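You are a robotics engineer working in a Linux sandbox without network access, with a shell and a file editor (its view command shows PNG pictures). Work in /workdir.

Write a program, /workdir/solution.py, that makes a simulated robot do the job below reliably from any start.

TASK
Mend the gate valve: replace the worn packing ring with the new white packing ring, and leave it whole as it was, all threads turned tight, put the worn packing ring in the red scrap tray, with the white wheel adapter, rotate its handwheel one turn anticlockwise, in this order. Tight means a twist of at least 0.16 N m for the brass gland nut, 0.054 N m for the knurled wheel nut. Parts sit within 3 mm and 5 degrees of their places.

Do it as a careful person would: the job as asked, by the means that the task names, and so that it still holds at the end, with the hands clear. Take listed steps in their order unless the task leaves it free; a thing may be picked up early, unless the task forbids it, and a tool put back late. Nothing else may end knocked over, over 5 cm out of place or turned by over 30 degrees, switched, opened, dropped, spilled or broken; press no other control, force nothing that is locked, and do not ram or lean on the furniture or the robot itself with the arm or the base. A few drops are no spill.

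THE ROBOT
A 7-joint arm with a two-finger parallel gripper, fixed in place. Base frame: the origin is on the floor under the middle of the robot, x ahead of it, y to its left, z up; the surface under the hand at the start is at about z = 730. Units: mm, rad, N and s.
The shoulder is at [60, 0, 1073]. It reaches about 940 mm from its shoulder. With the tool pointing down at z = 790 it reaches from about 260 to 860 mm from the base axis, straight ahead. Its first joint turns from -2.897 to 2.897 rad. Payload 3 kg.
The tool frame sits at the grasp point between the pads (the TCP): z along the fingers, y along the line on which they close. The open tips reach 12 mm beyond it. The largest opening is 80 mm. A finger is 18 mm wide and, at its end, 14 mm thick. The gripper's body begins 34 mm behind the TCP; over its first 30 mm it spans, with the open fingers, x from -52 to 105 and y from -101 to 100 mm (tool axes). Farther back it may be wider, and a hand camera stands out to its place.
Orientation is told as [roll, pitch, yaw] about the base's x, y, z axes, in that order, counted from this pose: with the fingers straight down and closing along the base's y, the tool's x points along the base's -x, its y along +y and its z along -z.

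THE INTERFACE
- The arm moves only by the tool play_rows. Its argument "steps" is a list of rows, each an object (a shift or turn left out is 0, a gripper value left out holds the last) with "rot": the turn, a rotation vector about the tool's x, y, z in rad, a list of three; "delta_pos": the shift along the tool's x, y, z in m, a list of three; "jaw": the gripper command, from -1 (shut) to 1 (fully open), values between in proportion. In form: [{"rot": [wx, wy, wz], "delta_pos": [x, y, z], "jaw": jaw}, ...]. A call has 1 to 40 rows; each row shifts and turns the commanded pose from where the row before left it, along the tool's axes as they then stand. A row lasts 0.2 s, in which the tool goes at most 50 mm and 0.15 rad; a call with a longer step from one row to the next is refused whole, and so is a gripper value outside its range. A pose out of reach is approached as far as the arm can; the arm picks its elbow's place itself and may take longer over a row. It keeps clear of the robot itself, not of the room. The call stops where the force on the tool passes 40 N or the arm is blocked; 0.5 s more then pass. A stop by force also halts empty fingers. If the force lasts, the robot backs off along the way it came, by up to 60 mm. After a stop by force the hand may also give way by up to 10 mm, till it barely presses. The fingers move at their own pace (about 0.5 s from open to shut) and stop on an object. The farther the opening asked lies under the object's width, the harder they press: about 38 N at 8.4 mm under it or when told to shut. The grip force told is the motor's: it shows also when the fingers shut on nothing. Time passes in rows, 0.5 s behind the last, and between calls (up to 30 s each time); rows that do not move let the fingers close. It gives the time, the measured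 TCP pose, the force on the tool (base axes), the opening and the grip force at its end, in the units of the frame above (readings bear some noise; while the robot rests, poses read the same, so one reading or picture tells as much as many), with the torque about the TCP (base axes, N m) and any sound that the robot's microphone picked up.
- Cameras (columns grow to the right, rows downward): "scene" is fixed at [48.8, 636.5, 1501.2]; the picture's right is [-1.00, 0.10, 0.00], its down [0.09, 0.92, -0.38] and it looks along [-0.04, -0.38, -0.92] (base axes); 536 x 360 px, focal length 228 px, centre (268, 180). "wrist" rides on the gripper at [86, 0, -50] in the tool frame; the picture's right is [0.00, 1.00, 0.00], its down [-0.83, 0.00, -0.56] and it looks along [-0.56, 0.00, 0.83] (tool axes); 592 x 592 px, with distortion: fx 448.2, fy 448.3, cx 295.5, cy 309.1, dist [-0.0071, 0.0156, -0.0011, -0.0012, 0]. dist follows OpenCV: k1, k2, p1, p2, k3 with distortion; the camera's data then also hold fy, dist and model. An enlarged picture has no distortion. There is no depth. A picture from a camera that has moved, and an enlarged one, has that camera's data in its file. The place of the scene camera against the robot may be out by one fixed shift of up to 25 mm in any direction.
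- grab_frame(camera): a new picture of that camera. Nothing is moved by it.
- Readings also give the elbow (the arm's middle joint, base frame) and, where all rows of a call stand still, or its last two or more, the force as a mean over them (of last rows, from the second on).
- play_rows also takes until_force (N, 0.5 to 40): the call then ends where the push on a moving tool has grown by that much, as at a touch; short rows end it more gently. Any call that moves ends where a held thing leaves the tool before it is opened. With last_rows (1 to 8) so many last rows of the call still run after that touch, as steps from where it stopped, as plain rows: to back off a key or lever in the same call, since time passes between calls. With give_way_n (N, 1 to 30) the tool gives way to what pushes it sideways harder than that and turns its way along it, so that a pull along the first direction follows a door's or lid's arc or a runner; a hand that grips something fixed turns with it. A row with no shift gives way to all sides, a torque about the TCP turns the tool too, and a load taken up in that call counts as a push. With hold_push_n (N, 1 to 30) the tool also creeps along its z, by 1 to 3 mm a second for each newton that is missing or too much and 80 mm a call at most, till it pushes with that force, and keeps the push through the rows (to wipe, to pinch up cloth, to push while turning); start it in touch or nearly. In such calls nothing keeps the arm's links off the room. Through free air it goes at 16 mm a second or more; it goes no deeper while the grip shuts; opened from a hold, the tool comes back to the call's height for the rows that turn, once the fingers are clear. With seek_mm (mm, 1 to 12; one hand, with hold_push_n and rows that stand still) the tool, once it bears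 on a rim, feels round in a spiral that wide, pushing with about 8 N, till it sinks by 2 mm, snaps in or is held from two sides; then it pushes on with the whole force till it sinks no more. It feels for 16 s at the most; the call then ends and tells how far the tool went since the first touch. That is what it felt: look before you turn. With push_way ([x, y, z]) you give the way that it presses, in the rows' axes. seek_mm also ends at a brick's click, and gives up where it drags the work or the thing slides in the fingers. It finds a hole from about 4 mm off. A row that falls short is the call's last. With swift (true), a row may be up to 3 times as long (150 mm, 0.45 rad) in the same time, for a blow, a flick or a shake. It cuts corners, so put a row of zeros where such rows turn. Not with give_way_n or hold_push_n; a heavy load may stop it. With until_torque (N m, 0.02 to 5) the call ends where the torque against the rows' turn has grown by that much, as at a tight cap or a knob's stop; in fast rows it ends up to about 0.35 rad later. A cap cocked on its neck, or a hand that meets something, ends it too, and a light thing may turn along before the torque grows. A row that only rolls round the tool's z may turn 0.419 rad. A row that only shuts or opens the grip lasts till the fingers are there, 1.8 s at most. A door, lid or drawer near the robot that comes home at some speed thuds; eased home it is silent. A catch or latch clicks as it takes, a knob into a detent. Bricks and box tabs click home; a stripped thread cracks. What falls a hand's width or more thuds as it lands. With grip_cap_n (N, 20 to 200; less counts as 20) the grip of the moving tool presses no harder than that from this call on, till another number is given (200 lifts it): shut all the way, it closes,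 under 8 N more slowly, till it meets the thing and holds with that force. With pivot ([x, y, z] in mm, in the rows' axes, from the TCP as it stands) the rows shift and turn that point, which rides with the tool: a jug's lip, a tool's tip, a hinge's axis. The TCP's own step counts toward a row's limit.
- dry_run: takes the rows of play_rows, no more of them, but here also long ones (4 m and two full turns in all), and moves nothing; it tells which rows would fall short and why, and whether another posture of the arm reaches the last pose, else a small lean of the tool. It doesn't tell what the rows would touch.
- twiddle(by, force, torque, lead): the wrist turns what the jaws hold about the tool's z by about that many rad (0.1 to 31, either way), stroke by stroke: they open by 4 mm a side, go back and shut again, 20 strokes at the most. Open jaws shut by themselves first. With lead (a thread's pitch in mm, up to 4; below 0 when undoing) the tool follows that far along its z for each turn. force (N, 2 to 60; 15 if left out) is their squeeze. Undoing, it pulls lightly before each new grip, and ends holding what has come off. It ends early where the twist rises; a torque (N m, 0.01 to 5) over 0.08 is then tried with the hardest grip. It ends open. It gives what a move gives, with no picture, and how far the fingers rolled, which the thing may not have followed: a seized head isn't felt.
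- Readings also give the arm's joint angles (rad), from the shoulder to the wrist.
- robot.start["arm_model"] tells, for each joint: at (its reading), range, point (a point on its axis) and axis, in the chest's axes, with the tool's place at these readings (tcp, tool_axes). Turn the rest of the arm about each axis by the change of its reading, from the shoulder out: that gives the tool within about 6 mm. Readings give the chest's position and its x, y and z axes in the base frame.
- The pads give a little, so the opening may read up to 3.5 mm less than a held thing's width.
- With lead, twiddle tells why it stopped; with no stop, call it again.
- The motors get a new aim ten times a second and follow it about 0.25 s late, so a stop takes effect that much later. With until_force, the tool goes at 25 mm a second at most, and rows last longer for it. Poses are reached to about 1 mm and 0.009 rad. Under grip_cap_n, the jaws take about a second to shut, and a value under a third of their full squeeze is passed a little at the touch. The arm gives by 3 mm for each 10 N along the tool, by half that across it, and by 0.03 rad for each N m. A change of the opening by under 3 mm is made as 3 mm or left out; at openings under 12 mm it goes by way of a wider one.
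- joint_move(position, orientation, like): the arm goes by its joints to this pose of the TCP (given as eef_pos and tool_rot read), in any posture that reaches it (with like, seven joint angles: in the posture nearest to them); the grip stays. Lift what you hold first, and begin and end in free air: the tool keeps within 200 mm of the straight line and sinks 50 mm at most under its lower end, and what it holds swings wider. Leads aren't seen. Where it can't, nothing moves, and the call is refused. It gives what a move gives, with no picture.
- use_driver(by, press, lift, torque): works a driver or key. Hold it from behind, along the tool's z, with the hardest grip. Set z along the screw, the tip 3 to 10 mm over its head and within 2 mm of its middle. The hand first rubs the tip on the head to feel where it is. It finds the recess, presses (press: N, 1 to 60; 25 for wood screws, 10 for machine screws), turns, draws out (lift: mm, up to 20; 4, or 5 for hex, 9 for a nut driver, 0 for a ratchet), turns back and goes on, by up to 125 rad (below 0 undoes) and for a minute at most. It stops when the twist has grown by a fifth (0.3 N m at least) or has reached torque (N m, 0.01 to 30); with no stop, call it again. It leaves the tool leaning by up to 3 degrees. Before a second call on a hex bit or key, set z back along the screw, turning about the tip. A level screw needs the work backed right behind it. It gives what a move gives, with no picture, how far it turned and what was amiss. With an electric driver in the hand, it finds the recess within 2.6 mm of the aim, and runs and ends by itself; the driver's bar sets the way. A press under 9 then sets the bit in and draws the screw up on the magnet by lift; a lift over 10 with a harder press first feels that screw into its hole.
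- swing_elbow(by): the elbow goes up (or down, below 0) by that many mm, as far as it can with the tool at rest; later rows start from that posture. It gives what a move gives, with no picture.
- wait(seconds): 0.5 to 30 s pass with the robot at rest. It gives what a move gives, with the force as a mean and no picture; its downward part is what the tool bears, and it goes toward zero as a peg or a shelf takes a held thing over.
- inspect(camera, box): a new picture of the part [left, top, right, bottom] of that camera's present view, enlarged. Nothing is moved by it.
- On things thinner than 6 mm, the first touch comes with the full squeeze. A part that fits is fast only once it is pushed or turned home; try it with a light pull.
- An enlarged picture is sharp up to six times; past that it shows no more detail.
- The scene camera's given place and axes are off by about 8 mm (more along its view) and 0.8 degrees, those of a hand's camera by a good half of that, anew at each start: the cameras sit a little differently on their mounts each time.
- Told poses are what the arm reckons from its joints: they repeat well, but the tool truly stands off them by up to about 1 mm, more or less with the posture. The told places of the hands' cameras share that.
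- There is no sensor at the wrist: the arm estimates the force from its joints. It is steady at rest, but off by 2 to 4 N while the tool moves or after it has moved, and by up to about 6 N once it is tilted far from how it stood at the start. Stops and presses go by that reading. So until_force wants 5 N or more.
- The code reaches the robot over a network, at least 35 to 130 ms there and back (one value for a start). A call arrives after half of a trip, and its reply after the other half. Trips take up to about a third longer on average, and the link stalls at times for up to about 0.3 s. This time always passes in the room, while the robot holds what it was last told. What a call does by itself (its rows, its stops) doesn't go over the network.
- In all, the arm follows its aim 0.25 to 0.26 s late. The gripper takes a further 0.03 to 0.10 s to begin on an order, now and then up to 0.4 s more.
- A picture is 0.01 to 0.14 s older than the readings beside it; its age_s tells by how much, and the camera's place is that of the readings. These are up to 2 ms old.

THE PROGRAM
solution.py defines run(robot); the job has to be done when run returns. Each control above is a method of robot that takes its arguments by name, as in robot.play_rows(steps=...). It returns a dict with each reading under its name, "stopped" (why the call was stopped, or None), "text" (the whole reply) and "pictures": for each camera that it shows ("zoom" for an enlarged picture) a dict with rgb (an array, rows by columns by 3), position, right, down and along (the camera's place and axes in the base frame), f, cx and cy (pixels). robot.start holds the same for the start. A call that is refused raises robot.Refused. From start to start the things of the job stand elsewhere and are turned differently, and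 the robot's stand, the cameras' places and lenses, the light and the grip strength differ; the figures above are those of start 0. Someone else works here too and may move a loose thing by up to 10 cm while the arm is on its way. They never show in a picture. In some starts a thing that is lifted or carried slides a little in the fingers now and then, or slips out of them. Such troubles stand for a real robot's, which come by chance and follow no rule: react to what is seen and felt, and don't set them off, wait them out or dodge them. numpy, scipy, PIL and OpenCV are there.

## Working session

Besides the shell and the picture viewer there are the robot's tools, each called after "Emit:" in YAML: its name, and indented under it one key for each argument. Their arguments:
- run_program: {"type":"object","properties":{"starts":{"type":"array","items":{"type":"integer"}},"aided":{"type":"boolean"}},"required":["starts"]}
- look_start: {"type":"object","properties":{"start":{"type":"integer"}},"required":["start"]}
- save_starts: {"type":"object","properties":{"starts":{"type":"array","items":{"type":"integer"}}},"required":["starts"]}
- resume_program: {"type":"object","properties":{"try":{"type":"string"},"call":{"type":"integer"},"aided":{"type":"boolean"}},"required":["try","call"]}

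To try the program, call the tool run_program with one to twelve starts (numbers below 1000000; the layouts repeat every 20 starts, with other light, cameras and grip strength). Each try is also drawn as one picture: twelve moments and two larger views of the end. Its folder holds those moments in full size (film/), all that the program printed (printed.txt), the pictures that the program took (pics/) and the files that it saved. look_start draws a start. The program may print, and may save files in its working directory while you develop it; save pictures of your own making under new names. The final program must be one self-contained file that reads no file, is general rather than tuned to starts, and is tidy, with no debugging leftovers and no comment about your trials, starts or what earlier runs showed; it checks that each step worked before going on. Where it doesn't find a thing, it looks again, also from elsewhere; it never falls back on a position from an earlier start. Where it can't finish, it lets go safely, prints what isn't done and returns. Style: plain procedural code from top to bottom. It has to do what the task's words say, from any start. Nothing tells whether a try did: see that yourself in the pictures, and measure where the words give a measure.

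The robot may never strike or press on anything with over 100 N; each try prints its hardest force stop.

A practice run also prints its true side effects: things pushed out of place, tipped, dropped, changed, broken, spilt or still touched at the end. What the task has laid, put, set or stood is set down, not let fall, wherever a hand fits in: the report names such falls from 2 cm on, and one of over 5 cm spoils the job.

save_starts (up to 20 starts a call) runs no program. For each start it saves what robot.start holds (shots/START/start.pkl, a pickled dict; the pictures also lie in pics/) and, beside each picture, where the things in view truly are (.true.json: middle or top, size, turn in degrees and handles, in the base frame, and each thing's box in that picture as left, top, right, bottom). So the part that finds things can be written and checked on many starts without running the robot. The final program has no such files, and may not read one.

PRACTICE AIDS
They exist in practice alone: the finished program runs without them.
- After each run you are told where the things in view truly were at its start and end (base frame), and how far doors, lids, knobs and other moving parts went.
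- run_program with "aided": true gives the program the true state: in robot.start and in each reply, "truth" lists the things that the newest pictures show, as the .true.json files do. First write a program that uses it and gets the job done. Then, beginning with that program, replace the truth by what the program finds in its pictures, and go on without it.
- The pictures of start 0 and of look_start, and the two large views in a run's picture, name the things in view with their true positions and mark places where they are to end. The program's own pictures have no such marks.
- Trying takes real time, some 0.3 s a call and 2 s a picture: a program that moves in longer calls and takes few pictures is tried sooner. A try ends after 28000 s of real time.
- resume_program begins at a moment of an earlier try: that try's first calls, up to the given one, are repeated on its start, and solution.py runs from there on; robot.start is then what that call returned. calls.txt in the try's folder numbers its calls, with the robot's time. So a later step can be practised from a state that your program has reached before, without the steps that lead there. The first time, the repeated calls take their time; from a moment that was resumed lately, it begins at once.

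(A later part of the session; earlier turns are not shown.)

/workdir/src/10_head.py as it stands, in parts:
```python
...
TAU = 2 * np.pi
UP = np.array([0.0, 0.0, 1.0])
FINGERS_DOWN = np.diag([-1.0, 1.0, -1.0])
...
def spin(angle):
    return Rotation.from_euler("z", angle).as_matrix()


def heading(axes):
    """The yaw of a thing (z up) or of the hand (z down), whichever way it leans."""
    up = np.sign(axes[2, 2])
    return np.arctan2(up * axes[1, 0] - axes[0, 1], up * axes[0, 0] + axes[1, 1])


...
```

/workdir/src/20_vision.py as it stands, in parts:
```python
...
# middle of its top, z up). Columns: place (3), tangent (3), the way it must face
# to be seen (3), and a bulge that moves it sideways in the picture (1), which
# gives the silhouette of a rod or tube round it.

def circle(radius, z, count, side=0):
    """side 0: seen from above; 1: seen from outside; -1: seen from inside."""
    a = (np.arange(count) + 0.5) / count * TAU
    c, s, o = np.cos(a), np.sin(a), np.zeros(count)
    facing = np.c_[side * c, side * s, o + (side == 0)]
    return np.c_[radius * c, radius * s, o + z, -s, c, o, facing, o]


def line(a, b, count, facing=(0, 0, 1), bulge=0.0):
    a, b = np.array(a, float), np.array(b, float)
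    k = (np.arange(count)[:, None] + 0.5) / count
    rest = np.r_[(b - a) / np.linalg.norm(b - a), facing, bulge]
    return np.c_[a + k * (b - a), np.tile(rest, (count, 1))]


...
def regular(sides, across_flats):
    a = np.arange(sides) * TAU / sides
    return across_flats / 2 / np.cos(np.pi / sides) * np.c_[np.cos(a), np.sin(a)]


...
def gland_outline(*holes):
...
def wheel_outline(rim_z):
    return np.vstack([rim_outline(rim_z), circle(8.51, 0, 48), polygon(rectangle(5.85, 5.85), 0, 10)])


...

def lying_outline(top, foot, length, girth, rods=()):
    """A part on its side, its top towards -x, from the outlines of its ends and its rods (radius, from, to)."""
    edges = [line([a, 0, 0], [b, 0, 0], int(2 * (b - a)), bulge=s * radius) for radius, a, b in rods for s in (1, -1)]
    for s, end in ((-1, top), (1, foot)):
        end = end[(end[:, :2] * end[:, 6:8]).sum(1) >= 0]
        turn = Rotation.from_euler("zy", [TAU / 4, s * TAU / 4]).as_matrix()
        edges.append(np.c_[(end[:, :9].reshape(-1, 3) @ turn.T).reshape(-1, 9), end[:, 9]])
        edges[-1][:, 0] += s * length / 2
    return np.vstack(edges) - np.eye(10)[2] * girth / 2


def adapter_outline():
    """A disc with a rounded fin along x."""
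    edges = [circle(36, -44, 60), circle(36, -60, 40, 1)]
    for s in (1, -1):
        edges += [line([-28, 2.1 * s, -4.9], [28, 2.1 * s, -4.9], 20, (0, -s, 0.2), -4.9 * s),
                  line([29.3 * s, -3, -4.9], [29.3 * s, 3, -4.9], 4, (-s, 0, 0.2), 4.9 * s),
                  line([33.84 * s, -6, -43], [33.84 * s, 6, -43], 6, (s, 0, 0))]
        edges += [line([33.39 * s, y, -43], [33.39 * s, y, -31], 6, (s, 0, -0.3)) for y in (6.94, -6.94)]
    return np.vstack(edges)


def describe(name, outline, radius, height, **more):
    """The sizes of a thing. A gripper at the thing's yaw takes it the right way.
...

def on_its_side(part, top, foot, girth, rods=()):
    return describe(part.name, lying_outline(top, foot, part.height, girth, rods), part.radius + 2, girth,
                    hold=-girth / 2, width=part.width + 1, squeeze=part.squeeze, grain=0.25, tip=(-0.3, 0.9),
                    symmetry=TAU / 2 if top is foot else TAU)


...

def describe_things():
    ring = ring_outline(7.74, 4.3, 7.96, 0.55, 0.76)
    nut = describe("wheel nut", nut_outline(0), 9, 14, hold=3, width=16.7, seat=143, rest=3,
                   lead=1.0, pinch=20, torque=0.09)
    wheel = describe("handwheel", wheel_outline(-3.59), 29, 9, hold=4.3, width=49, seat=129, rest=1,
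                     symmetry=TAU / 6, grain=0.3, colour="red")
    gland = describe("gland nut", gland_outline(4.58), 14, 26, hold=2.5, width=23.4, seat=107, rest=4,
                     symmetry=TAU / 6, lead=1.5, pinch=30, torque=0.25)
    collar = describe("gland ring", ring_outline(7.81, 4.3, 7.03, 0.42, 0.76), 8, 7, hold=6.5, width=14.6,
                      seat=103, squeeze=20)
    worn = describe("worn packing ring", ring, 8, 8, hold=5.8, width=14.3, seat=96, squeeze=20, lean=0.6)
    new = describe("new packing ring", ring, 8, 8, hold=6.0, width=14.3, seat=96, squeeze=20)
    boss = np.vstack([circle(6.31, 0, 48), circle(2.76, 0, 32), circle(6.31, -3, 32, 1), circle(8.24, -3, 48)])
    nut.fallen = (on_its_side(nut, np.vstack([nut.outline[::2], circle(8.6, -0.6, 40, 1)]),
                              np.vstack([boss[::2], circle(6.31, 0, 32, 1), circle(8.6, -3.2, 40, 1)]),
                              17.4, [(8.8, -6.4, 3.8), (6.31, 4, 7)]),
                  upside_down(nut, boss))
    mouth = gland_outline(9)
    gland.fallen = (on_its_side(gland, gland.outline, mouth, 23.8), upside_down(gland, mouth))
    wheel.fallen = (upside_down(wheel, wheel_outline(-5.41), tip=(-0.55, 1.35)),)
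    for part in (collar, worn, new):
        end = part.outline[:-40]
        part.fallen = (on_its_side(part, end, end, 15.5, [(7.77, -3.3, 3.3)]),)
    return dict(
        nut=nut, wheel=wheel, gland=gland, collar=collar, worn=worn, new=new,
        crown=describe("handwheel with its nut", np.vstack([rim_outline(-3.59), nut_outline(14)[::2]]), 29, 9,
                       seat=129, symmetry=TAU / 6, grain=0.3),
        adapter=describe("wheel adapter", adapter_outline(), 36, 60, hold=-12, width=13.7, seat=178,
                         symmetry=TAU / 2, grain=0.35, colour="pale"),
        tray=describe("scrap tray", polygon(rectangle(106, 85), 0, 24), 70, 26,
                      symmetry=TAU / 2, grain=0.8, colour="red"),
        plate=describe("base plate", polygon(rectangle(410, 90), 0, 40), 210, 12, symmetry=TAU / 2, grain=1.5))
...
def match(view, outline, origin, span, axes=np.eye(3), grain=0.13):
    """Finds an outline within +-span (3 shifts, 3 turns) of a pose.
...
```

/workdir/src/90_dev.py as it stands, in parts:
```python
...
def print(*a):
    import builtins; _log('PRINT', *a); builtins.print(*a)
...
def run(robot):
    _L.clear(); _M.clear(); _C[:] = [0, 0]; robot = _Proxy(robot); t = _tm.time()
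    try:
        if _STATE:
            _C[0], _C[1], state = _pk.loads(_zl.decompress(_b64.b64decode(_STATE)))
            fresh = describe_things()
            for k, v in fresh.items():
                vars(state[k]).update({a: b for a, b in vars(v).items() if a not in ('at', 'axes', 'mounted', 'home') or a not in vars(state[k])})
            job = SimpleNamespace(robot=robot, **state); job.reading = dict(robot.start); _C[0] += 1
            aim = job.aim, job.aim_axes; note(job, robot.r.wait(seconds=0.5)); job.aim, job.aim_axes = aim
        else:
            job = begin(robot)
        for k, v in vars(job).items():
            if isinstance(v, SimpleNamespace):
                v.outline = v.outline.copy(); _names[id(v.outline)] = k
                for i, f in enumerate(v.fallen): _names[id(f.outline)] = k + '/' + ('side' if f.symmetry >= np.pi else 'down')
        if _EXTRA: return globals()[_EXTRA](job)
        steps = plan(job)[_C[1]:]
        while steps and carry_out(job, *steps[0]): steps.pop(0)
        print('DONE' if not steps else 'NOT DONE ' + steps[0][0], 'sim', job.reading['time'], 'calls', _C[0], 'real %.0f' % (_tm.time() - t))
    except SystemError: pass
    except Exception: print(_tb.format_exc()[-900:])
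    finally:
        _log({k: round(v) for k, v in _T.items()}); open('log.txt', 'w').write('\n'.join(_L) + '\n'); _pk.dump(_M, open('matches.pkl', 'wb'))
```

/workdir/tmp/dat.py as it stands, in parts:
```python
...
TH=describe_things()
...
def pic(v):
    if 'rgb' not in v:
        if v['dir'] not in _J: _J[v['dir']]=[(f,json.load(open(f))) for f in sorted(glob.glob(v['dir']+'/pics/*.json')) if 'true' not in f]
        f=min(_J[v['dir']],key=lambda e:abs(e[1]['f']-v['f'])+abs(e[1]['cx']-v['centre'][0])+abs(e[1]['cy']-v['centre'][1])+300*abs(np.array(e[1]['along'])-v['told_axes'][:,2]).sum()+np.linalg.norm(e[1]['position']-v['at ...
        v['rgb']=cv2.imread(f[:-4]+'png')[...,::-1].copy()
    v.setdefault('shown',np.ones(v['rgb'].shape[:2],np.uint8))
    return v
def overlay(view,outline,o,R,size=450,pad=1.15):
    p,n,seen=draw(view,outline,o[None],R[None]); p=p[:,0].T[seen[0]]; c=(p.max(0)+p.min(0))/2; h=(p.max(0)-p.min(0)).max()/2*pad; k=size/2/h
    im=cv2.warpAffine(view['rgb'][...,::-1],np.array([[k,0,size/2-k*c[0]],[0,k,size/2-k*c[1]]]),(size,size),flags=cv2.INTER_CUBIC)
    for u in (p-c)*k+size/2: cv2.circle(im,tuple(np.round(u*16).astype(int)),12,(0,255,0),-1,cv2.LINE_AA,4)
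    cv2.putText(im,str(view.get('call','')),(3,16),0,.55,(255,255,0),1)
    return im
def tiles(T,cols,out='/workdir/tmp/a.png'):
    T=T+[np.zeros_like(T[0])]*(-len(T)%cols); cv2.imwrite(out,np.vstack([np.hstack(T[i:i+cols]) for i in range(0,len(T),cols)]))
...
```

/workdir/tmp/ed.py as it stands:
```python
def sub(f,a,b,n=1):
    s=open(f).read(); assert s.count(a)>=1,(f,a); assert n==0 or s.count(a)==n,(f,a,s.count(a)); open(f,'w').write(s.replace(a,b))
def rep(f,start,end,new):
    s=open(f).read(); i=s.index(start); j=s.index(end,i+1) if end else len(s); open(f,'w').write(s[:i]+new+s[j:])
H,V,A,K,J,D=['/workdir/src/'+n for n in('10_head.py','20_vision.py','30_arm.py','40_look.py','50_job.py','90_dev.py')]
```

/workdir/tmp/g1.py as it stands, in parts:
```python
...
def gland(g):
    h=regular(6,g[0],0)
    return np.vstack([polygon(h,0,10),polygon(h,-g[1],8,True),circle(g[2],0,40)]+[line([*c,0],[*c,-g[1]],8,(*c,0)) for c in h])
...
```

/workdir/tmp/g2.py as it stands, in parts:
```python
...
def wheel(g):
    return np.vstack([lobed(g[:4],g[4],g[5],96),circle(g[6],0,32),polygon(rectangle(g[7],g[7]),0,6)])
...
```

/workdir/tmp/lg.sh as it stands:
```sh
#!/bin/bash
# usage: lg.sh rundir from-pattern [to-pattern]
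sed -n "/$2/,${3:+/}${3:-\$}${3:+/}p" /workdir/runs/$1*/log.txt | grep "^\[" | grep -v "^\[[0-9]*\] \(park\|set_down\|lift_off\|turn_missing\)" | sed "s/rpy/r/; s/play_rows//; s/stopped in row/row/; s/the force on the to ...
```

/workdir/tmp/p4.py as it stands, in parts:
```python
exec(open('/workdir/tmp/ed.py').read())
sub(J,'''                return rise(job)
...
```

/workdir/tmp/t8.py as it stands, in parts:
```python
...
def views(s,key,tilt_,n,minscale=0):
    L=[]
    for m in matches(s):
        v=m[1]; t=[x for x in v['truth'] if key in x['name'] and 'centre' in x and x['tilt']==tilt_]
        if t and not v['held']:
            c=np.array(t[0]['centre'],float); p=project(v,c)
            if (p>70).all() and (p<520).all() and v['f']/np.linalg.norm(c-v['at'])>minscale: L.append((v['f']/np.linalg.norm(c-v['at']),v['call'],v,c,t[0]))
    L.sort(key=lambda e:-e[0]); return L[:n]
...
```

```bash
cd /workdir; grep -B3 -A1 "out of reach" runs/034_start*/log.txt | grep -v "match\|^--" | sed 's/runs.034_//; s/.log.txt//' | cut -c1-330; echo; W=170 tmp/lg.sh 034_start1/ "tip_over wheel" "SETUP" | head -14
```

```text
start1-[567]     play_rows {'grip_cap_n': 200} t 766.7 [436.7, -245.9, 745.7] [0.014, -0.004, -1.08] F [-3.3, 5.0, 28.8] Tz 0.51 w 26.6     stop: 
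start1:[568] PRINT Trouble 'right': the arm fell short of its aim (out of reach).
start1-[568] joints [-0.39  0.45 -0.15  2.5   0.12  0.24  0.46] [ 433.5 -244.3  752.1] [-0.054, 0.018, -1.103] 
start18-[153]     play_rows {'grip_cap_n': 200} t 190.5 [138.7, 390.2, 744.3] [-0.005, -0.298, 0.318] F [1.3, -1.1, -1.4] Tz 0.09 w 16.6     stop: 
start18-[155] place [457.81 362.2  729.96] [245.94  89.25] r 538 wrist -0.50 lean 0.90 0.2s
start18-[157]     swing_elbow {'by': 300} t 197.9 [457.9, 363.3, 941.6] [-0.007, 0.002, 0.243] F [0.6, -3.8, -0.1] Tz -0.03 w 16.6    [ 2.8 -0.3 -2.1  2.2 -0.4  0.8  0.8] stop: 
start18:[160] PRINT SETUP the arm fell short of its aim (out of reach)
start18-[160] joints [ 2.86 -1.5  -1.65  1.48 -0.77  1.96  1.08] [461.4 362.5 897.9] [-0.009, 0.841, 0.23]  shoulder); short by 21.0 mm and 0.0 rad) joints allow a turn about the tool's z of: [0.873, -4.712] chest position: [0.1, -0.1, 1073.0] chest axes: [[1.0, 0.0, 0.0], [0.0, 1.0, 0.0], [0.0, 0.0, 1.0]]
start18-[189] PRINT While recovering: the hand met something while setting the wheel nut down.
start18-[191] park
start18-[191] place [102.81 452.2  729.96] [ -65.34 -103.71] r 454 wrist -0.50 lean -0.42 0.0s
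start18:[192] PRINT While recovering: the arm fell short of its aim (out of reach).
start18-[192] unwind
start18-[572] how_it_lies gland ring gland ring
start18:[573] PRINT Trouble 'right': the arm fell short of its aim (out of reach).
start18-[573] joints [ 0.35 -0.99  1.02  3.03  0.96  1.05 -1.68] [178.3 240.8 925.2] [0.0, 0.001, 2.14] obot's body; short by 32.0 mm and 0.122 rad) joints allow a turn about the tool's z of: [0.0, -1.92] chest position: [0.1, -0.1, 1073.0] chest axes: [[1.0, 0.0, 0.0], [0.0, 1.0, 0.0], [0.0, 0.0, 1.0]]
start9:[831] PRINT Trouble 'right': the arm fell short of its aim (out of reach).
start9-[831] joints [ 0.99  0.1   0.58  2.09 -0.06  0.98 -1.54] [  67.   558.6 1026.8] [0.003, -0.003, -3.14] 
sed: can't read /workdir/runs/034_start1/*/log.txt: No such file or directory
```

```bash
cd /workdir && W=200 tmp/lg.sh 034_start17 "STEP right wheel nut" "PRINT nut" | grep -v "score 0.[0-5]" | grep -v "place\|fetch\|swing_el" | sed 's/(TRUE, //' | head -60
```

```text
[232] STEP right wheel nut
[232] search wheel nut
[241] match nut/side score 0.64 [527.76 143.55 752.43] d [ 1.3 0.22 -1.21] r [ 0. 0. 170.] [530.0, 144.0], [727.0, 750.0], -99.0, 90)
[241] how_it_lies wheel nut wheel nut
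[244] match nut/side score 0.63 [530.55 144.36 748.45] d [0.33 0.41 0.81] r [ 0. 0. 170.2] [530.0, 144.0], [727.0, 750.0], -99.0, 90)
[245] LIES nut/side
[245] tip_over wheel nut
[245] grip [525.97 145.16 743.54] wrist -0.47 lean 0.00 roll 0.00 open 38 room 17.3 0.0s
[248] match nut/side score 0.62 [530.28 144.44 748.22] d [-0.62 0.13 0.58] r [ 0. 0. 170.1] [530.0, 144.0], [727.0, 750.0], -99.0, 90)
[250] match nut/side score 0.66 [529.7 144.35 748. ] d [-0.83 -0.05 0.35] r [ 0. 0. 169.5] [530.0, 144.0], [727.0, 750.0], -99.0, 90)
[257] {grip_cap_n: 200} t 375.9 [525.7, 144.9, 743.3] [0.0, 0.006, -0.188] F [1.2, 0.1, 0.4] Tz -0.03 w 16.8 stop: 
[264] {until_force: 6} t 390.8 [463.6, 120.9, 747.3] [0.007, 0.904, -0.199] F [-0.5, 1.0, -0.6] Tz 0.25 w 16.8 stop: row 23: F
[280] match nut/down score 0.76 [469.57 120.04 743.33] d [ 2.12 1.17 -6.92] r [0. 0. 0.] [469.0, 120.0], [730.0, 744.0], -172.0, 180)
[280] how_it_lies wheel nut wheel nut
[284] match nut/down score 0.79 [469.72 120.47 744.3 ] d [0.5 0.53 0.06] r [0. 0. 0.] [469.0, 120.0], [730.0, 744.0], -172.0, 180)
[284] LIES nut/down
[284] tip_over wheel nut
[284] grip [467.35 116.09 745.67] wrist 0.79 lean -0.30 roll 0.00 open 37 room 56.4 0.1s
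[287] match nut/down score 0.76 [469.65 119.64 743.82] d [-0.09 -0.84 -0.42] r [0. 0. 0.] [469.0, 120.0], [730.0, 744.0], -172.0, 180)
[289] match nut/down score 0.77 [469.75 120.16 743.97] d [ 0.18 0.68 -0.28] r [0. 0. 0.] [469.0, 120.0], [730.0, 744.0], -172.0, 180)
[300] {grip_cap_n: 200} t 447.0 [466.7, 115.1, 745.8] [0.0, -0.295, 1.068] F [0.3, 0.7, -1.4] Tz -0.04 w 16.8 stop: 
[308] {until_force: 6} t 464.6 [508.6, 181.1, 748.8] [0.002, 0.902, -0.117] F [-0.6, 1.4, 0.2] Tz 0.26 w 16.8 stop: row 23: F
[322] how_it_lies wheel nut wheel nut
[325] match nut/side score 0.62 [507.94 182.75 743.68] d [ 2.46 1.06 -3.96] r [ 0. 0. -7.] [505.0, 182.0], [726.0, 751.0], 83.0, 90)
[326] LIES None
[352] how_it_lies wheel nut wheel nut
[355] match nut/side score 0.63 [507.46 181.85 743.29] d [ 2.39 0.94 -4.36] r [ 0. 0. -6.9] [505.0, 182.0], [726.0, 751.0], 83.0, 90)
[356] LIES nut/side
[356] tip_over wheel nut
[356] grip [510.57 181.39 745.67] wrist 2.64 lean -0.30 roll -0.00 open 38 room 21.0 0.0s
[359] match nut/side score 0.76 [507.09 181.6 749.44] d [ 1.48 -0.38 1.8 ] r [ 0. 0. -6.9] [505.0, 182.0], [726.0, 751.0], 83.0, 90)
[361] match nut/side score 0.68 [507.34 181.33 748. ] d [ 1.05 -0.35 0.36] r [ 0. 0. -6.] [505.0, 182.0], [726.0, 751.0], 83.0, 90)
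[368] {grip_cap_n: 200} t 578.9 [511.1, 181.0, 746.0] [0.003, -0.3, 3.035] F [-2.1, 2.3, -0.3] Tz 0.03 w 16.8 stop: 
[392] match nut/down score 0.75 [460.89 121.89 743.36] d [ 2.42 0.62 -6.88] r [0. 0. 0.] [460.0, 122.0], [730.0, 744.0], -66.0, 180)
[392] how_it_lies wheel nut wheel nut
[396] match nut/down score 0.77 [460.87 121.98 744.14] d [ 0.3 0.19 -0.11] r [0. 0. 0.] [460.0, 122.0], [730.0, 744.0], -66.0, 180)
[396] LIES nut/down
[396] tip_over wheel nut
[396] grip [458.48 117.55 745.67] wrist 0.79 lean -0.30 roll 0.00 open 37 room 56.7 0.1s
[399] match nut/down score 0.74 [460.76 121.62 743.89] d [-0.07 -0.35 -0.35] r [0. 0. 0.] [460.0, 122.0], [730.0, 744.0], -66.0, 180)
[401] match nut/down score 0.76 [460.92 121.74 744.06] d [ 0.23 0.26 -0.18] r [0. 0. 0.] [460.0, 122.0], [730.0, 744.0], -66.0, 180)
[412] {grip_cap_n: 200} t 652.1 [458.1, 117.3, 745.5] [-0.003, -0.298, 1.078] F [-2.4, 1.9, -1.7] Tz -0.04 w 17.1 stop: 
[415] {} t 658.0 [487.1, 154.2, 924.8] [-0.005, -0.122, 0.387] F [-0.6, 1.8, -1.7] Tz -0.19 w 0.0 thud stop: row 7: the held thing left the tool; the commanded pose is now the measured one
[416] PRINT Trouble right: the wheel nut slipped out of the fingers.
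[416] joints [-1.08 -0.54 1.5 2.56 0.9 0.7 -0.67] [487. 154.6 924.8] [-0.004, -0.122, 0.389] 
[416] recover
[417] search wheel nut
[430] match nut/down score 0.74 [484.33 148.85 743.29] d [ 2.16 0.71 -6.95] r [0. 0. 0.] [484.0, 149.0], [730.0, 744.0], -152.0, 180)
[430] how_it_lies wheel nut wheel nut
[434] match nut/down score 0.75 [484.2 149.02 744.19] d [ 0.21 0.28 -0.06] r [0. 0. 0.] [484.0, 149.0], [730.0, 744.0], -152.0, 180)
[434] LIES nut/down
[434] tip_over wheel nut
[434] grip [480.92 145.22 745.67] wrist 0.53 lean -0.30 roll 0.00 open 37 room 26.3 0.1s
[437] match nut/down score 0.72 [484.37 149.05 743.62] d [ 0.19 0.03 -0.63] r [0. 0. 0.] [484.0, 149.0], [730.0, 744.0], -152.0, 180)
[439] match nut/down score 0.74 [484.4 149.21 744.28] d [0.2 0.37 0.03] r [0. 0. 0.] [484.0, 149.0], [730.0, 744.0], -152.0, 180)
[447] {grip_cap_n: 200} t 706.2 [480.8, 145.3, 745.5] [0.0, -0.3, 0.866] F [-1.7, 1.4, -0.6] Tz -0.01 w 16.8 stop: 
[455] {until_force: 6} t 724.4 [443.4, 96.7, 748.0] [-0.002, 0.899, -0.251] F [-2.2, 0.1, 0.2] Tz -0.01 w 16.8 stop: row 23: F
[467] match nut/side score 0.61 [439.7 96.79 749.02] d [ 2.39 1.41 -4.63] r [ 0. 0. -15.9] [440.0, 97.0], [727.0, 750.0], 75.0, 90)
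[467] how_it_lies wheel nut wheel nut
[470] match nut/side score 0.64 [440.5 97.02 747.66] d [0.29 0.09 0.02] r [ 0. 0. -15.6] [440.0, 97.0], [727.0, 750.0], 75.0, 90)
```

```bash
cd /workdir && for s in 1 17 14; do grep -B5 "does not stay" runs/034_start$s/log.txt | cut -c1-200 | sed 's/rpy//; s/span.*s (/(/'; done; echo; grep -h -A2 "tip_over handwheel" runs/034_start*/log.txt | grep " grip "; echo;  W=190 tmp/lg.sh 034_start9 "STEP right worn" "PRINT worn" | grep -v "score 0.[0-4]" | sed 's/(TRUE, //' | head; grep -B8 "stopped in row 11" runs/034_start9/log.txt | cut -c1-220 | sed 's/rpy//; s/span.*s (/(/' | head -12
```

```text
[130] tip_over wheel nut
[130] fetch wheel nut
[130] grip [326.99 360.79 744.89] wrist -0.00 lean -0.30 roll 0.00 open 37 room 25.4 0.1s
[133] match nut  score 0.96 [330.4  365.33 742.16] d [ 0.43  0.52 -1.3 ]  [ 0.   0.  86.5] ('TRUE', [330.0, 365.0], [730.0, 744.0], -9.0, 0)
[135] match nut  score 0.06 [332.13 364.01 744.65] d [ 2.05 -0.87  1.18]  [ 0.   0.  86.5] ('TRUE', [277.0, 394.0], [730.0, 744.0], -9.0, 0)
[135] PRINT SETUP the wheel nut does not stay where it is seen
[222] tip_over wheel nut
[222] fetch wheel nut
[222] grip [489.2  166.99 745.67] wrist 2.62 lean -0.30 roll 0.00 open 38 room 5.9 0.0s
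[225] match nut/side  score 0.71 [485.18 167.51 748.12] d [ 0.92 -0.26  0.48]  [  0.    0.  171.3] ('TRUE', [484.0, 168.0], [727.0, 750.0], -98.0, 90)
[227] match nut/side  score 0.03 [481.19 165.82 749.91] d [-3.77 -1.72  2.27]  [  0.    0.  171.4] ('TRUE', [530.0, 144.0], [727.0, 750.0], -99.0, 90)
[227] PRINT SETUP the wheel nut does not stay where it is seen
[1115] tip_over gland nut
[1115] fetch gland nut
[1115] grip [324.11 291.23 748.16] wrist 0.51 lean -0.15 roll 0.00 open 43 room 13.6 0.0s
[1118] match gland  score 0.91 [324.55 296.59 757.04] d [-0.69  0.49  0.21]  [ 0.   0.  76.9] ('TRUE', [325.0, 296.0], [730.0, 756.0], 47.0, 0)
[1120] match gland  score 0.10 [327.89 298.39 759.18] d [3.32 1.7  2.36]  [ 0.   0.  72.2] ('TRUE', [306.0, 360.0], [730.0, 756.0], 46.0, 0)
[1120] PRINT SETUP the gland nut does not stay where it is seen

[190] grip [ 361.95 -234.69  745.7 ] wrist 1.61 lean -0.55 roll 0.00 open 69 room 100.0 0.0s
[890] grip [487.06 512.55 745.33] wrist 0.00 lean -0.15 roll 0.00 open 69 room 16.8 0.0s
[528] grip [495.2  417.6  744.75] wrist -0.01 lean -0.15 roll 0.00 open 69 room 21.3 0.1s
[245] grip [356.49 228.   746.2 ] wrist 1.56 lean -0.55 roll 0.00 open 69 room 78.7 0.0s
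[281] grip [475.69 244.65 746.2 ] wrist 1.06 lean -0.55 roll 0.00 open 69 room 100.0 0.0s
[279] grip [600.34 339.05 746.61] wrist 1.60 lean -0.55 roll -0.00 open 69 room 78.0 0.0s
[315] grip [601.8  220.02 746.61] wrist -0.26 lean -0.55 roll -0.00 open 69 room 19.2 0.0s
[681] grip [473.64 448.38 746.76] wrist 1.60 lean -0.55 roll 0.00 open 69 room 3.3 0.0s

[1197] STEP right worn packing ring
[1197] search worn packing ring
[1205] match worn/side score 0.72 [372.81 210.33 743.7 ] d [ 2.87 1.59 -8.33] r [0. 0. 8.9] [372.0, 210.0], [727.0, 747.0], -81.0, 90)
[1205] how_it_lies worn packing ring worn packing ring
[1208] match worn/side score 0.75 [372.27 210.95 743.95] d [ 0.22 1.15 -2.08] r [0. 0. 8.8] [372.0, 210.0], [727.0, 747.0], -81.0, 90)
[1208] LIES worn/side
[1208] tip_over worn packing ring
[1208] fetch worn packing ring
[1208] PRINT Trouble right: there is no room for the hand at the worn packing ring.
[1208] joints [ 0.7 -0.18 -0.11 2.79 -0.04 0.54 0.48] [371.9 210.7 902. ] [-0.005, 0.005, 0.15] 
[433] match nut/down  score 0.24 [437.09 391.76 759.66] d [ 14.69 -10.57   9.13]  [0. 0. 0.] ('TRUE', [553.0, -5.0], [726.0, 751.0], 60.0, 90)
[436] match nut  score 0.30 [361.21 497.48 754.92] d [ 8.69 -1.68  4.39]  [0. 0. 0.] ('TRUE', [553.0, -5.0], [726.0, 751.0], 60.0, 90)
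[437] match nut  score 0.34 [327.16 505.08 742.54] d [-1.19  6.64 -7.99]  [0. 0. 0.] ('TRUE', [553.0, -5.0], [726.0, 751.0], 60.0, 90)
[438] match nut  score 0.33 [361.75 511.24 735.19] d [ -0.72  10.67 -15.34]  [0. 0. 0.] ('TRUE', [553.0, -5.0], [726.0, 751.0], 60.0, 90)
[439] match nut  score 0.32 [329.03 498.06 755.19] d [-8.56 -0.38  4.66]  [0. 0. 0.] ('TRUE', [553.0, -5.0], [726.0, 751.0], 60.0, 90)
[440] match nut/side  score 0.32 [410.82 342.75 744.69] d [ 2.06  0.77 -9.24]  [  0.   0. -23.] ('TRUE', [553.0, -5.0], [726.0, 751.0], 60.0, 90)
[441] match nut/side  score 0.54 [594.91 546.41 758.98] d [  2.89 -16.07   5.05]  [  0.    0.  132.7] ('TRUE', [553.0, -5.0], [726.0, 751.0], 60.0, 90)
[441] how_it_lies wheel nut wheel nut
[442]     play_rows {} t 845.4 [595.1, 540.8, 903.5] [0.0, 0.003, 2.278] F [0.7, 0.9, 1.4] Tz -0.06 w 79.6     stop: stopped in row 11: the force on the tool passed its limit at 40 N (the readings are from after the stop
[442] PRINT Trouble 'right': the arm fell short of its aim (stopped in row 11: the force on the too.
```

```bash
cd /workdir && cat > tmp/t9.py <<'E'
exec(open('/workdir/tmp/t8.py').read())
def posed(top, foot, length, rods, angle):
    edges = [line([0,0,a], [0,0,b], int(2 * (b - a)), facing=(0,0,0), bulge=s * radius) for radius, a, b in rods for s in (1, -1)]
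T=[]
for s,tl,k in (('034_start17',90,5),('034_start9',90,2),('034_start14',44,1)):
    L=views(s,'knurled',tl,400,6); print(s,len(L),L and L[0][4])
    for e in L[::max(1,len(L)//k)][:k]:
        v=pic(e[2]); f=TH['nut'].fallen[0]; at=np.r_[e[3][:2],730+f.height]
        r=match(v,f.outline,at,[4,4,4,0,0,.2],spin(np.radians(e[4]['yaw']-90)),f.grain)
        print('  ',e[1],round(e[0],1),r[0]-at,'%.2f'%r[2],e[4]['yaw']); T.append(overlay(v,f.outline,*r[:2],size=380,pad=1.3))
tiles(T,4)
E
python3 tmp/t9.py
```

```text
034_start17 61 {'name': 'knurled wheel nut', 'centre': [497.0, 86.0, 739.0], 'size': [18.0, 17.0, 14.0], 'yaw': -81.0, 'tilt': 90, 'foot_top_z': [726.0, 751.0]}
   1204 17.2 [-3.69 -2.17  1.09] 0.45 -81.0
   471 11.6 [0.45 0.02 0.37] 0.63 75.0
   470 10.8 [0.55 0.01 0.13] 0.64 75.0
   335 7.4 [ 1.92 -2.82  6.89] 0.58 83.0
   783 6.8 [-4.06 -1.78  4.31] 0.34 -81.0
034_start9 85 {'name': 'knurled wheel nut', 'centre': [555.0, -5.0, 739.0], 'size': [18.0, 17.0, 14.0], 'yaw': 61.0, 'tilt': 90, 'foot_top_z': [727.0, 750.0]}
   302 13.4 [ 0.74 -0.27  1.67] 0.49 61.0
   445 7.5 [ 1.4   0.03 -2.06] 0.58 60.0
034_start14 64 {'name': 'knurled wheel nut', 'centre': [477.0, 125.0, 739.0], 'size': [18.0, 17.0, 14.0], 'yaw': 103.0, 'tilt': 44, 'foot_top_z': [726.0, 752.0]}
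   627 7.5 [-0.74 -1.24  7.3 ] 0.21 103.0
```

View /workdir/tmp/a.png

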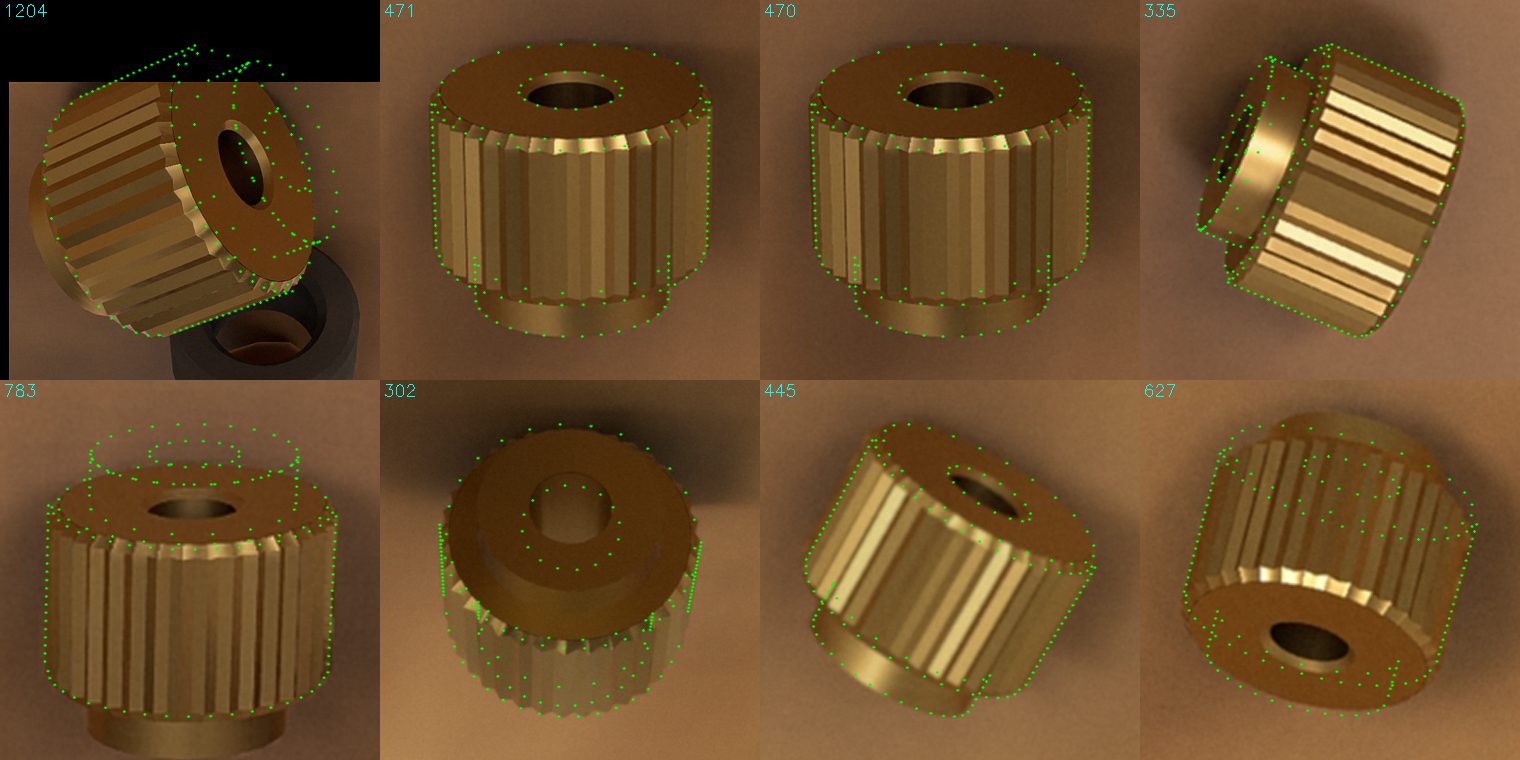

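```bash
cd /workdir && cat > tmp/p5.py <<'E'
exec(open('/workdir/tmp/ed.py').read())
rep(V,'def lying_outline','def adapter_outline','''def turned_outline(outline, turn, shift):
    vectors = (outline[:, :9].reshape(-1, 3) @ turn.T).reshape(-1, 9)
    return np.c_[vectors[:, :3] + shift, vectors[:, 3:], outline[:, 9]]


def tilted_outline(part, top, foot, angle, height):
    """A part with its top tilted towards -x, from the outlines of its two ends."""
    whole = np.vstack([top, turned_outline(foot, FINGERS_DOWN, -UP * part.height)])
    whole = whole[(whole[:, :2] * whole[:, 6:8]).sum(1) >= 0]
    turn = Rotation.from_euler("zy", [TAU / 4, -angle]).as_matrix()
    return turned_outline(whole, turn, turn[:, 2] * part.height / 2 - UP * height / 2)


def flanks(radius, upper, lower, count):
    """The silhouette of an upright rod."""
    return np.vstack([line([0, 0, upper], [0, 0, lower], count, (1, 0, 0), s * radius) for s in (1, -1)]) * \\
        [1, 1, 1, 1, 1, 1, 0, 0, 0, 1] + np.eye(10)[7] * 1e-3


''')
E
echo skip; grep -n "facing" src/20_vision.py
```

```text
skip
12:    facing = np.c_[side * c, side * s, o + (side == 0)]
13:    return np.c_[radius * c, radius * s, o + z, -s, c, o, facing, o]
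16:def line(a, b, count, facing=(0, 0, 1), bulge=0.0):
19:    rest = np.r_[(b - a) / np.linalg.norm(b - a), facing, bulge]
27:        facing = (b[1] - a[1], a[0] - b[0], 0) if outside else (0, 0, 1)
28:        sides.append(line([*a, z], [*b, z], count, facing))
189:    q, t, facing = turn @ o[:3] + shift[..., None], turn @ o[3:6], turn @ o[6:9]
197:    return pixels, normal, (facing * q).sum(0) < 0
```

```bash
cd /workdir && cat > tmp/p5.py <<'E'
exec(open('/workdir/tmp/ed.py').read())
rep(V,'def lying_outline','def adapter_outline','''def flanks(radius, upper, lower, count):
    """The silhouette of an upright rod."""
    return np.vstack([line([0, 0, upper], [0, 0, lower], count, (0, 0, 0), s * radius) for s in (1, -1)])


def moved(outline, turn, shift):
    vectors = (outline[:, :9].reshape(-1, 3) @ turn.T).reshape(-1, 9)
    return np.c_[vectors[:, :3] + shift, vectors[:, 3:], outline[:, 9]]


def both_ends(top, foot, length):
    """A part's outline for any side, from those of its two ends; what lies inside it is left out."""
    whole = np.vstack([top, moved(foot, FINGERS_DOWN, -UP * length)])
    return whole[(whole[:, :2] * whole[:, 6:8]).sum(1) >= 0]


''')
sub(V,"(facing * q).sum(0) < 0","(facing * q).sum(0) <= 0")
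sub(V,"""to be seen (3), and a bulge that moves it sideways in the picture (1), which
# gives the silhouette of a rod or tube round it.""","""to be seen (3, or none), and a bulge that moves it sideways in the picture (1),
# which gives the silhouette of a rod or tube round it.""")
rep(V,'def on_its_side','def describe_things','''def toppled(part, outline, angle, height, symmetry=TAU, tip=(-0.3, 0.9)):
    """A part that lies with its top tilted towards -x."""
    turn = Rotation.from_euler("zy", [TAU / 4, -angle]).as_matrix()
    outline = moved(outline, turn, turn[:, 2] * part.height / 2 - UP * height / 2)
    return describe(part.name, outline, part.radius + 2, height, hold=-height / 2, width=part.width + 1,
                    squeeze=part.squeeze, symmetry=symmetry, grain=0.25, tip=tip)


def upside_down(part, outline, tip=(-0.3, 0.9)):
    return describe(part.name, outline, part.radius, part.height, hold=-part.height / 3, width=part.width,
                    symmetry=part.symmetry, grain=part.grain, colour=part.colour, tip=tip)


def add_fallen_forms(nut, wheel, gland, *rings):
    boss = np.vstack([circle(6.31, 0, 48), circle(2.76, 0, 32), circle(6.31, -3, 32, 1), circle(8.24, -3, 48)])
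    knurl = [line([*c, -1.5], [*c, -10], 4, (*c, 0)) for c in regular(24, 17.4)]
    whole = both_ends(np.vstack([nut.outline, circle(8.6, -0.6, 24, 1), flanks(8.8, -0.6, -10.8, 20), *knurl]),
                      np.vstack([boss[::2], circle(6.31, 0, 32, 1), circle(8.6, -3.2, 24, 1)]), nut.height)
    nut.fallen = (toppled(nut, whole, TAU / 4, 17.4), toppled(nut, whole, 0.77, 18.8, tip=(0, 0.8)),
                  upside_down(nut, boss))
    mouth = gland_outline(9)
    gland.fallen = (toppled(gland, both_ends(gland.outline, mouth, gland.height), TAU / 4, 23.8),
                    upside_down(gland, mouth))
    wheel.fallen = (upside_down(wheel, wheel_outline(-5.41), tip=(-0.55, 1.35)),)
    for ring in rings:
        end = np.vstack([ring.outline[:-40], flanks(7.77, -0.5, -ring.height / 2, 7)])
        ring.fallen = (toppled(ring, both_ends(end, end, ring.height), TAU / 4, 15.5, symmetry=TAU / 2),)


''')
rep(V,'    boss = np.vstack([circle(6.31, 0, 48), circle(2.76, 0, 32), circle(6.31, -3, 32, 1), circle(8.24, -3, 48)])\n    nut.fallen = (on_its','    return dict(','''    add_fallen_forms(nut, wheel, gland, collar, worn, new)
''')
sub(D,"k + '/' + ('side' if f.symmetry >= np.pi else 'down')","k + '/' + ('lean' if f.tip[0] == 0 else 'side' if f.symmetry >= np.pi else 'down')")
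E
python3 tmp/p5.py; cat > tmp/t9.py <<'E'
exec(open('/workdir/tmp/t8.py').read())
T=[]
for s,key,n,tl,k in (('034_start17','knurled','nut',90,5),('034_start9','knurled','nut',90,2),('034_start14','knurled','nut',44,3),('034_start17','knurled','nut',180,1),('034_start2','knurled','nut',0,1),('034_start2','worn','worn',90,2),('034_start2','gland nut','gland',90,2)):
    L=views(s,key,tl,400,6); print(s,n,tl,len(L))
    for e in L[::max(1,len(L)//k)][:k]:
        v=pic(e[2]); F=(TH[n],*TH[n].fallen)
        R=[match(v,f.outline,np.r_[e[3][:2],730+f.height],[5,5,5,0,0,f.symmetry/2],np.eye(3),f.grain) for f in F]; i=np.argmax([r[2] for r in R])
        print('  ',e[1],round(e[0],1),np.array([r[2] for r in R]),R[i][0]-np.r_[e[3][:2],730+F[i].height],round(np.degrees(heading(R[i][1]))),e[4]['yaw']); T.append(overlay(v,F[i].outline,*R[i][:2],size=250,pad=1.3))
tiles(T,6)
E
python3 tmp/t9.py
```

```text
034_start17 nut 90 61
   1204 17.2 [0.35 0.71 0.26 0.32] [ 0.14 -0.32 -0.17] 8 -81.0
   471 11.6 [0.27 0.7  0.33 0.24] [0.38 0.03 0.49] -16 75.0
   470 10.8 [0.3  0.71 0.33 0.25] [0.41 0.03 0.45] -16 75.0
   335 7.4 [0.31 0.66 0.4  0.27] [ 1.95 -2.93  7.15] -7 83.0
   783 6.8 [0.27 0.66 0.38 0.24] [-0.7  -1.13  2.93] 8 -81.0
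034_start9 nut 90 85
   302 13.4 [0.22 0.6  0.46 0.25] [-0.08  0.53  0.78] 152 61.0
   445 7.5 [0.31 0.71 0.38 0.29] [ 0.98 -0.03 -1.08] -30 60.0
034_start14 nut 44 64
   627 7.5 [0.33 0.35 0.74 0.28] [-1.46 -1.06  4.09] 178 103.0
   407 7.3 [0.31 0.4  0.7  0.33] [ 0.33 -3.41  6.64] 179 103.0
   193 6.8 [0.22 0.33 0.66 0.19] [-0.22 -0.78  4.08] 177 103.0
034_start17 nut 180 25
   401 15.8 [0.35 0.47 0.38 0.76] [ 0.91 -0.28  0.07] 0 -66.0
034_start2 nut 0 19
   145 15.8 [0.69 0.36 0.49 0.18] [ 0.12 -0.11  0.43] 0 -34.0
034_start2 worn 90 6
   709 13.5 [0.28 0.74] [-0.97  0.1   0.09] 43 133.0
   707 9.6 [0.26 0.74] [-1.03 -0.04 -0.98] 43 133.0
034_start2 gland 90 5
   477 11.2 [0.09 0.91 0.15] [0.12 0.92 1.04] 176 86.0
   470 10.0 [0.15 0.78 0.13] [-1.95  1.3   1.87] 176 86.0
```

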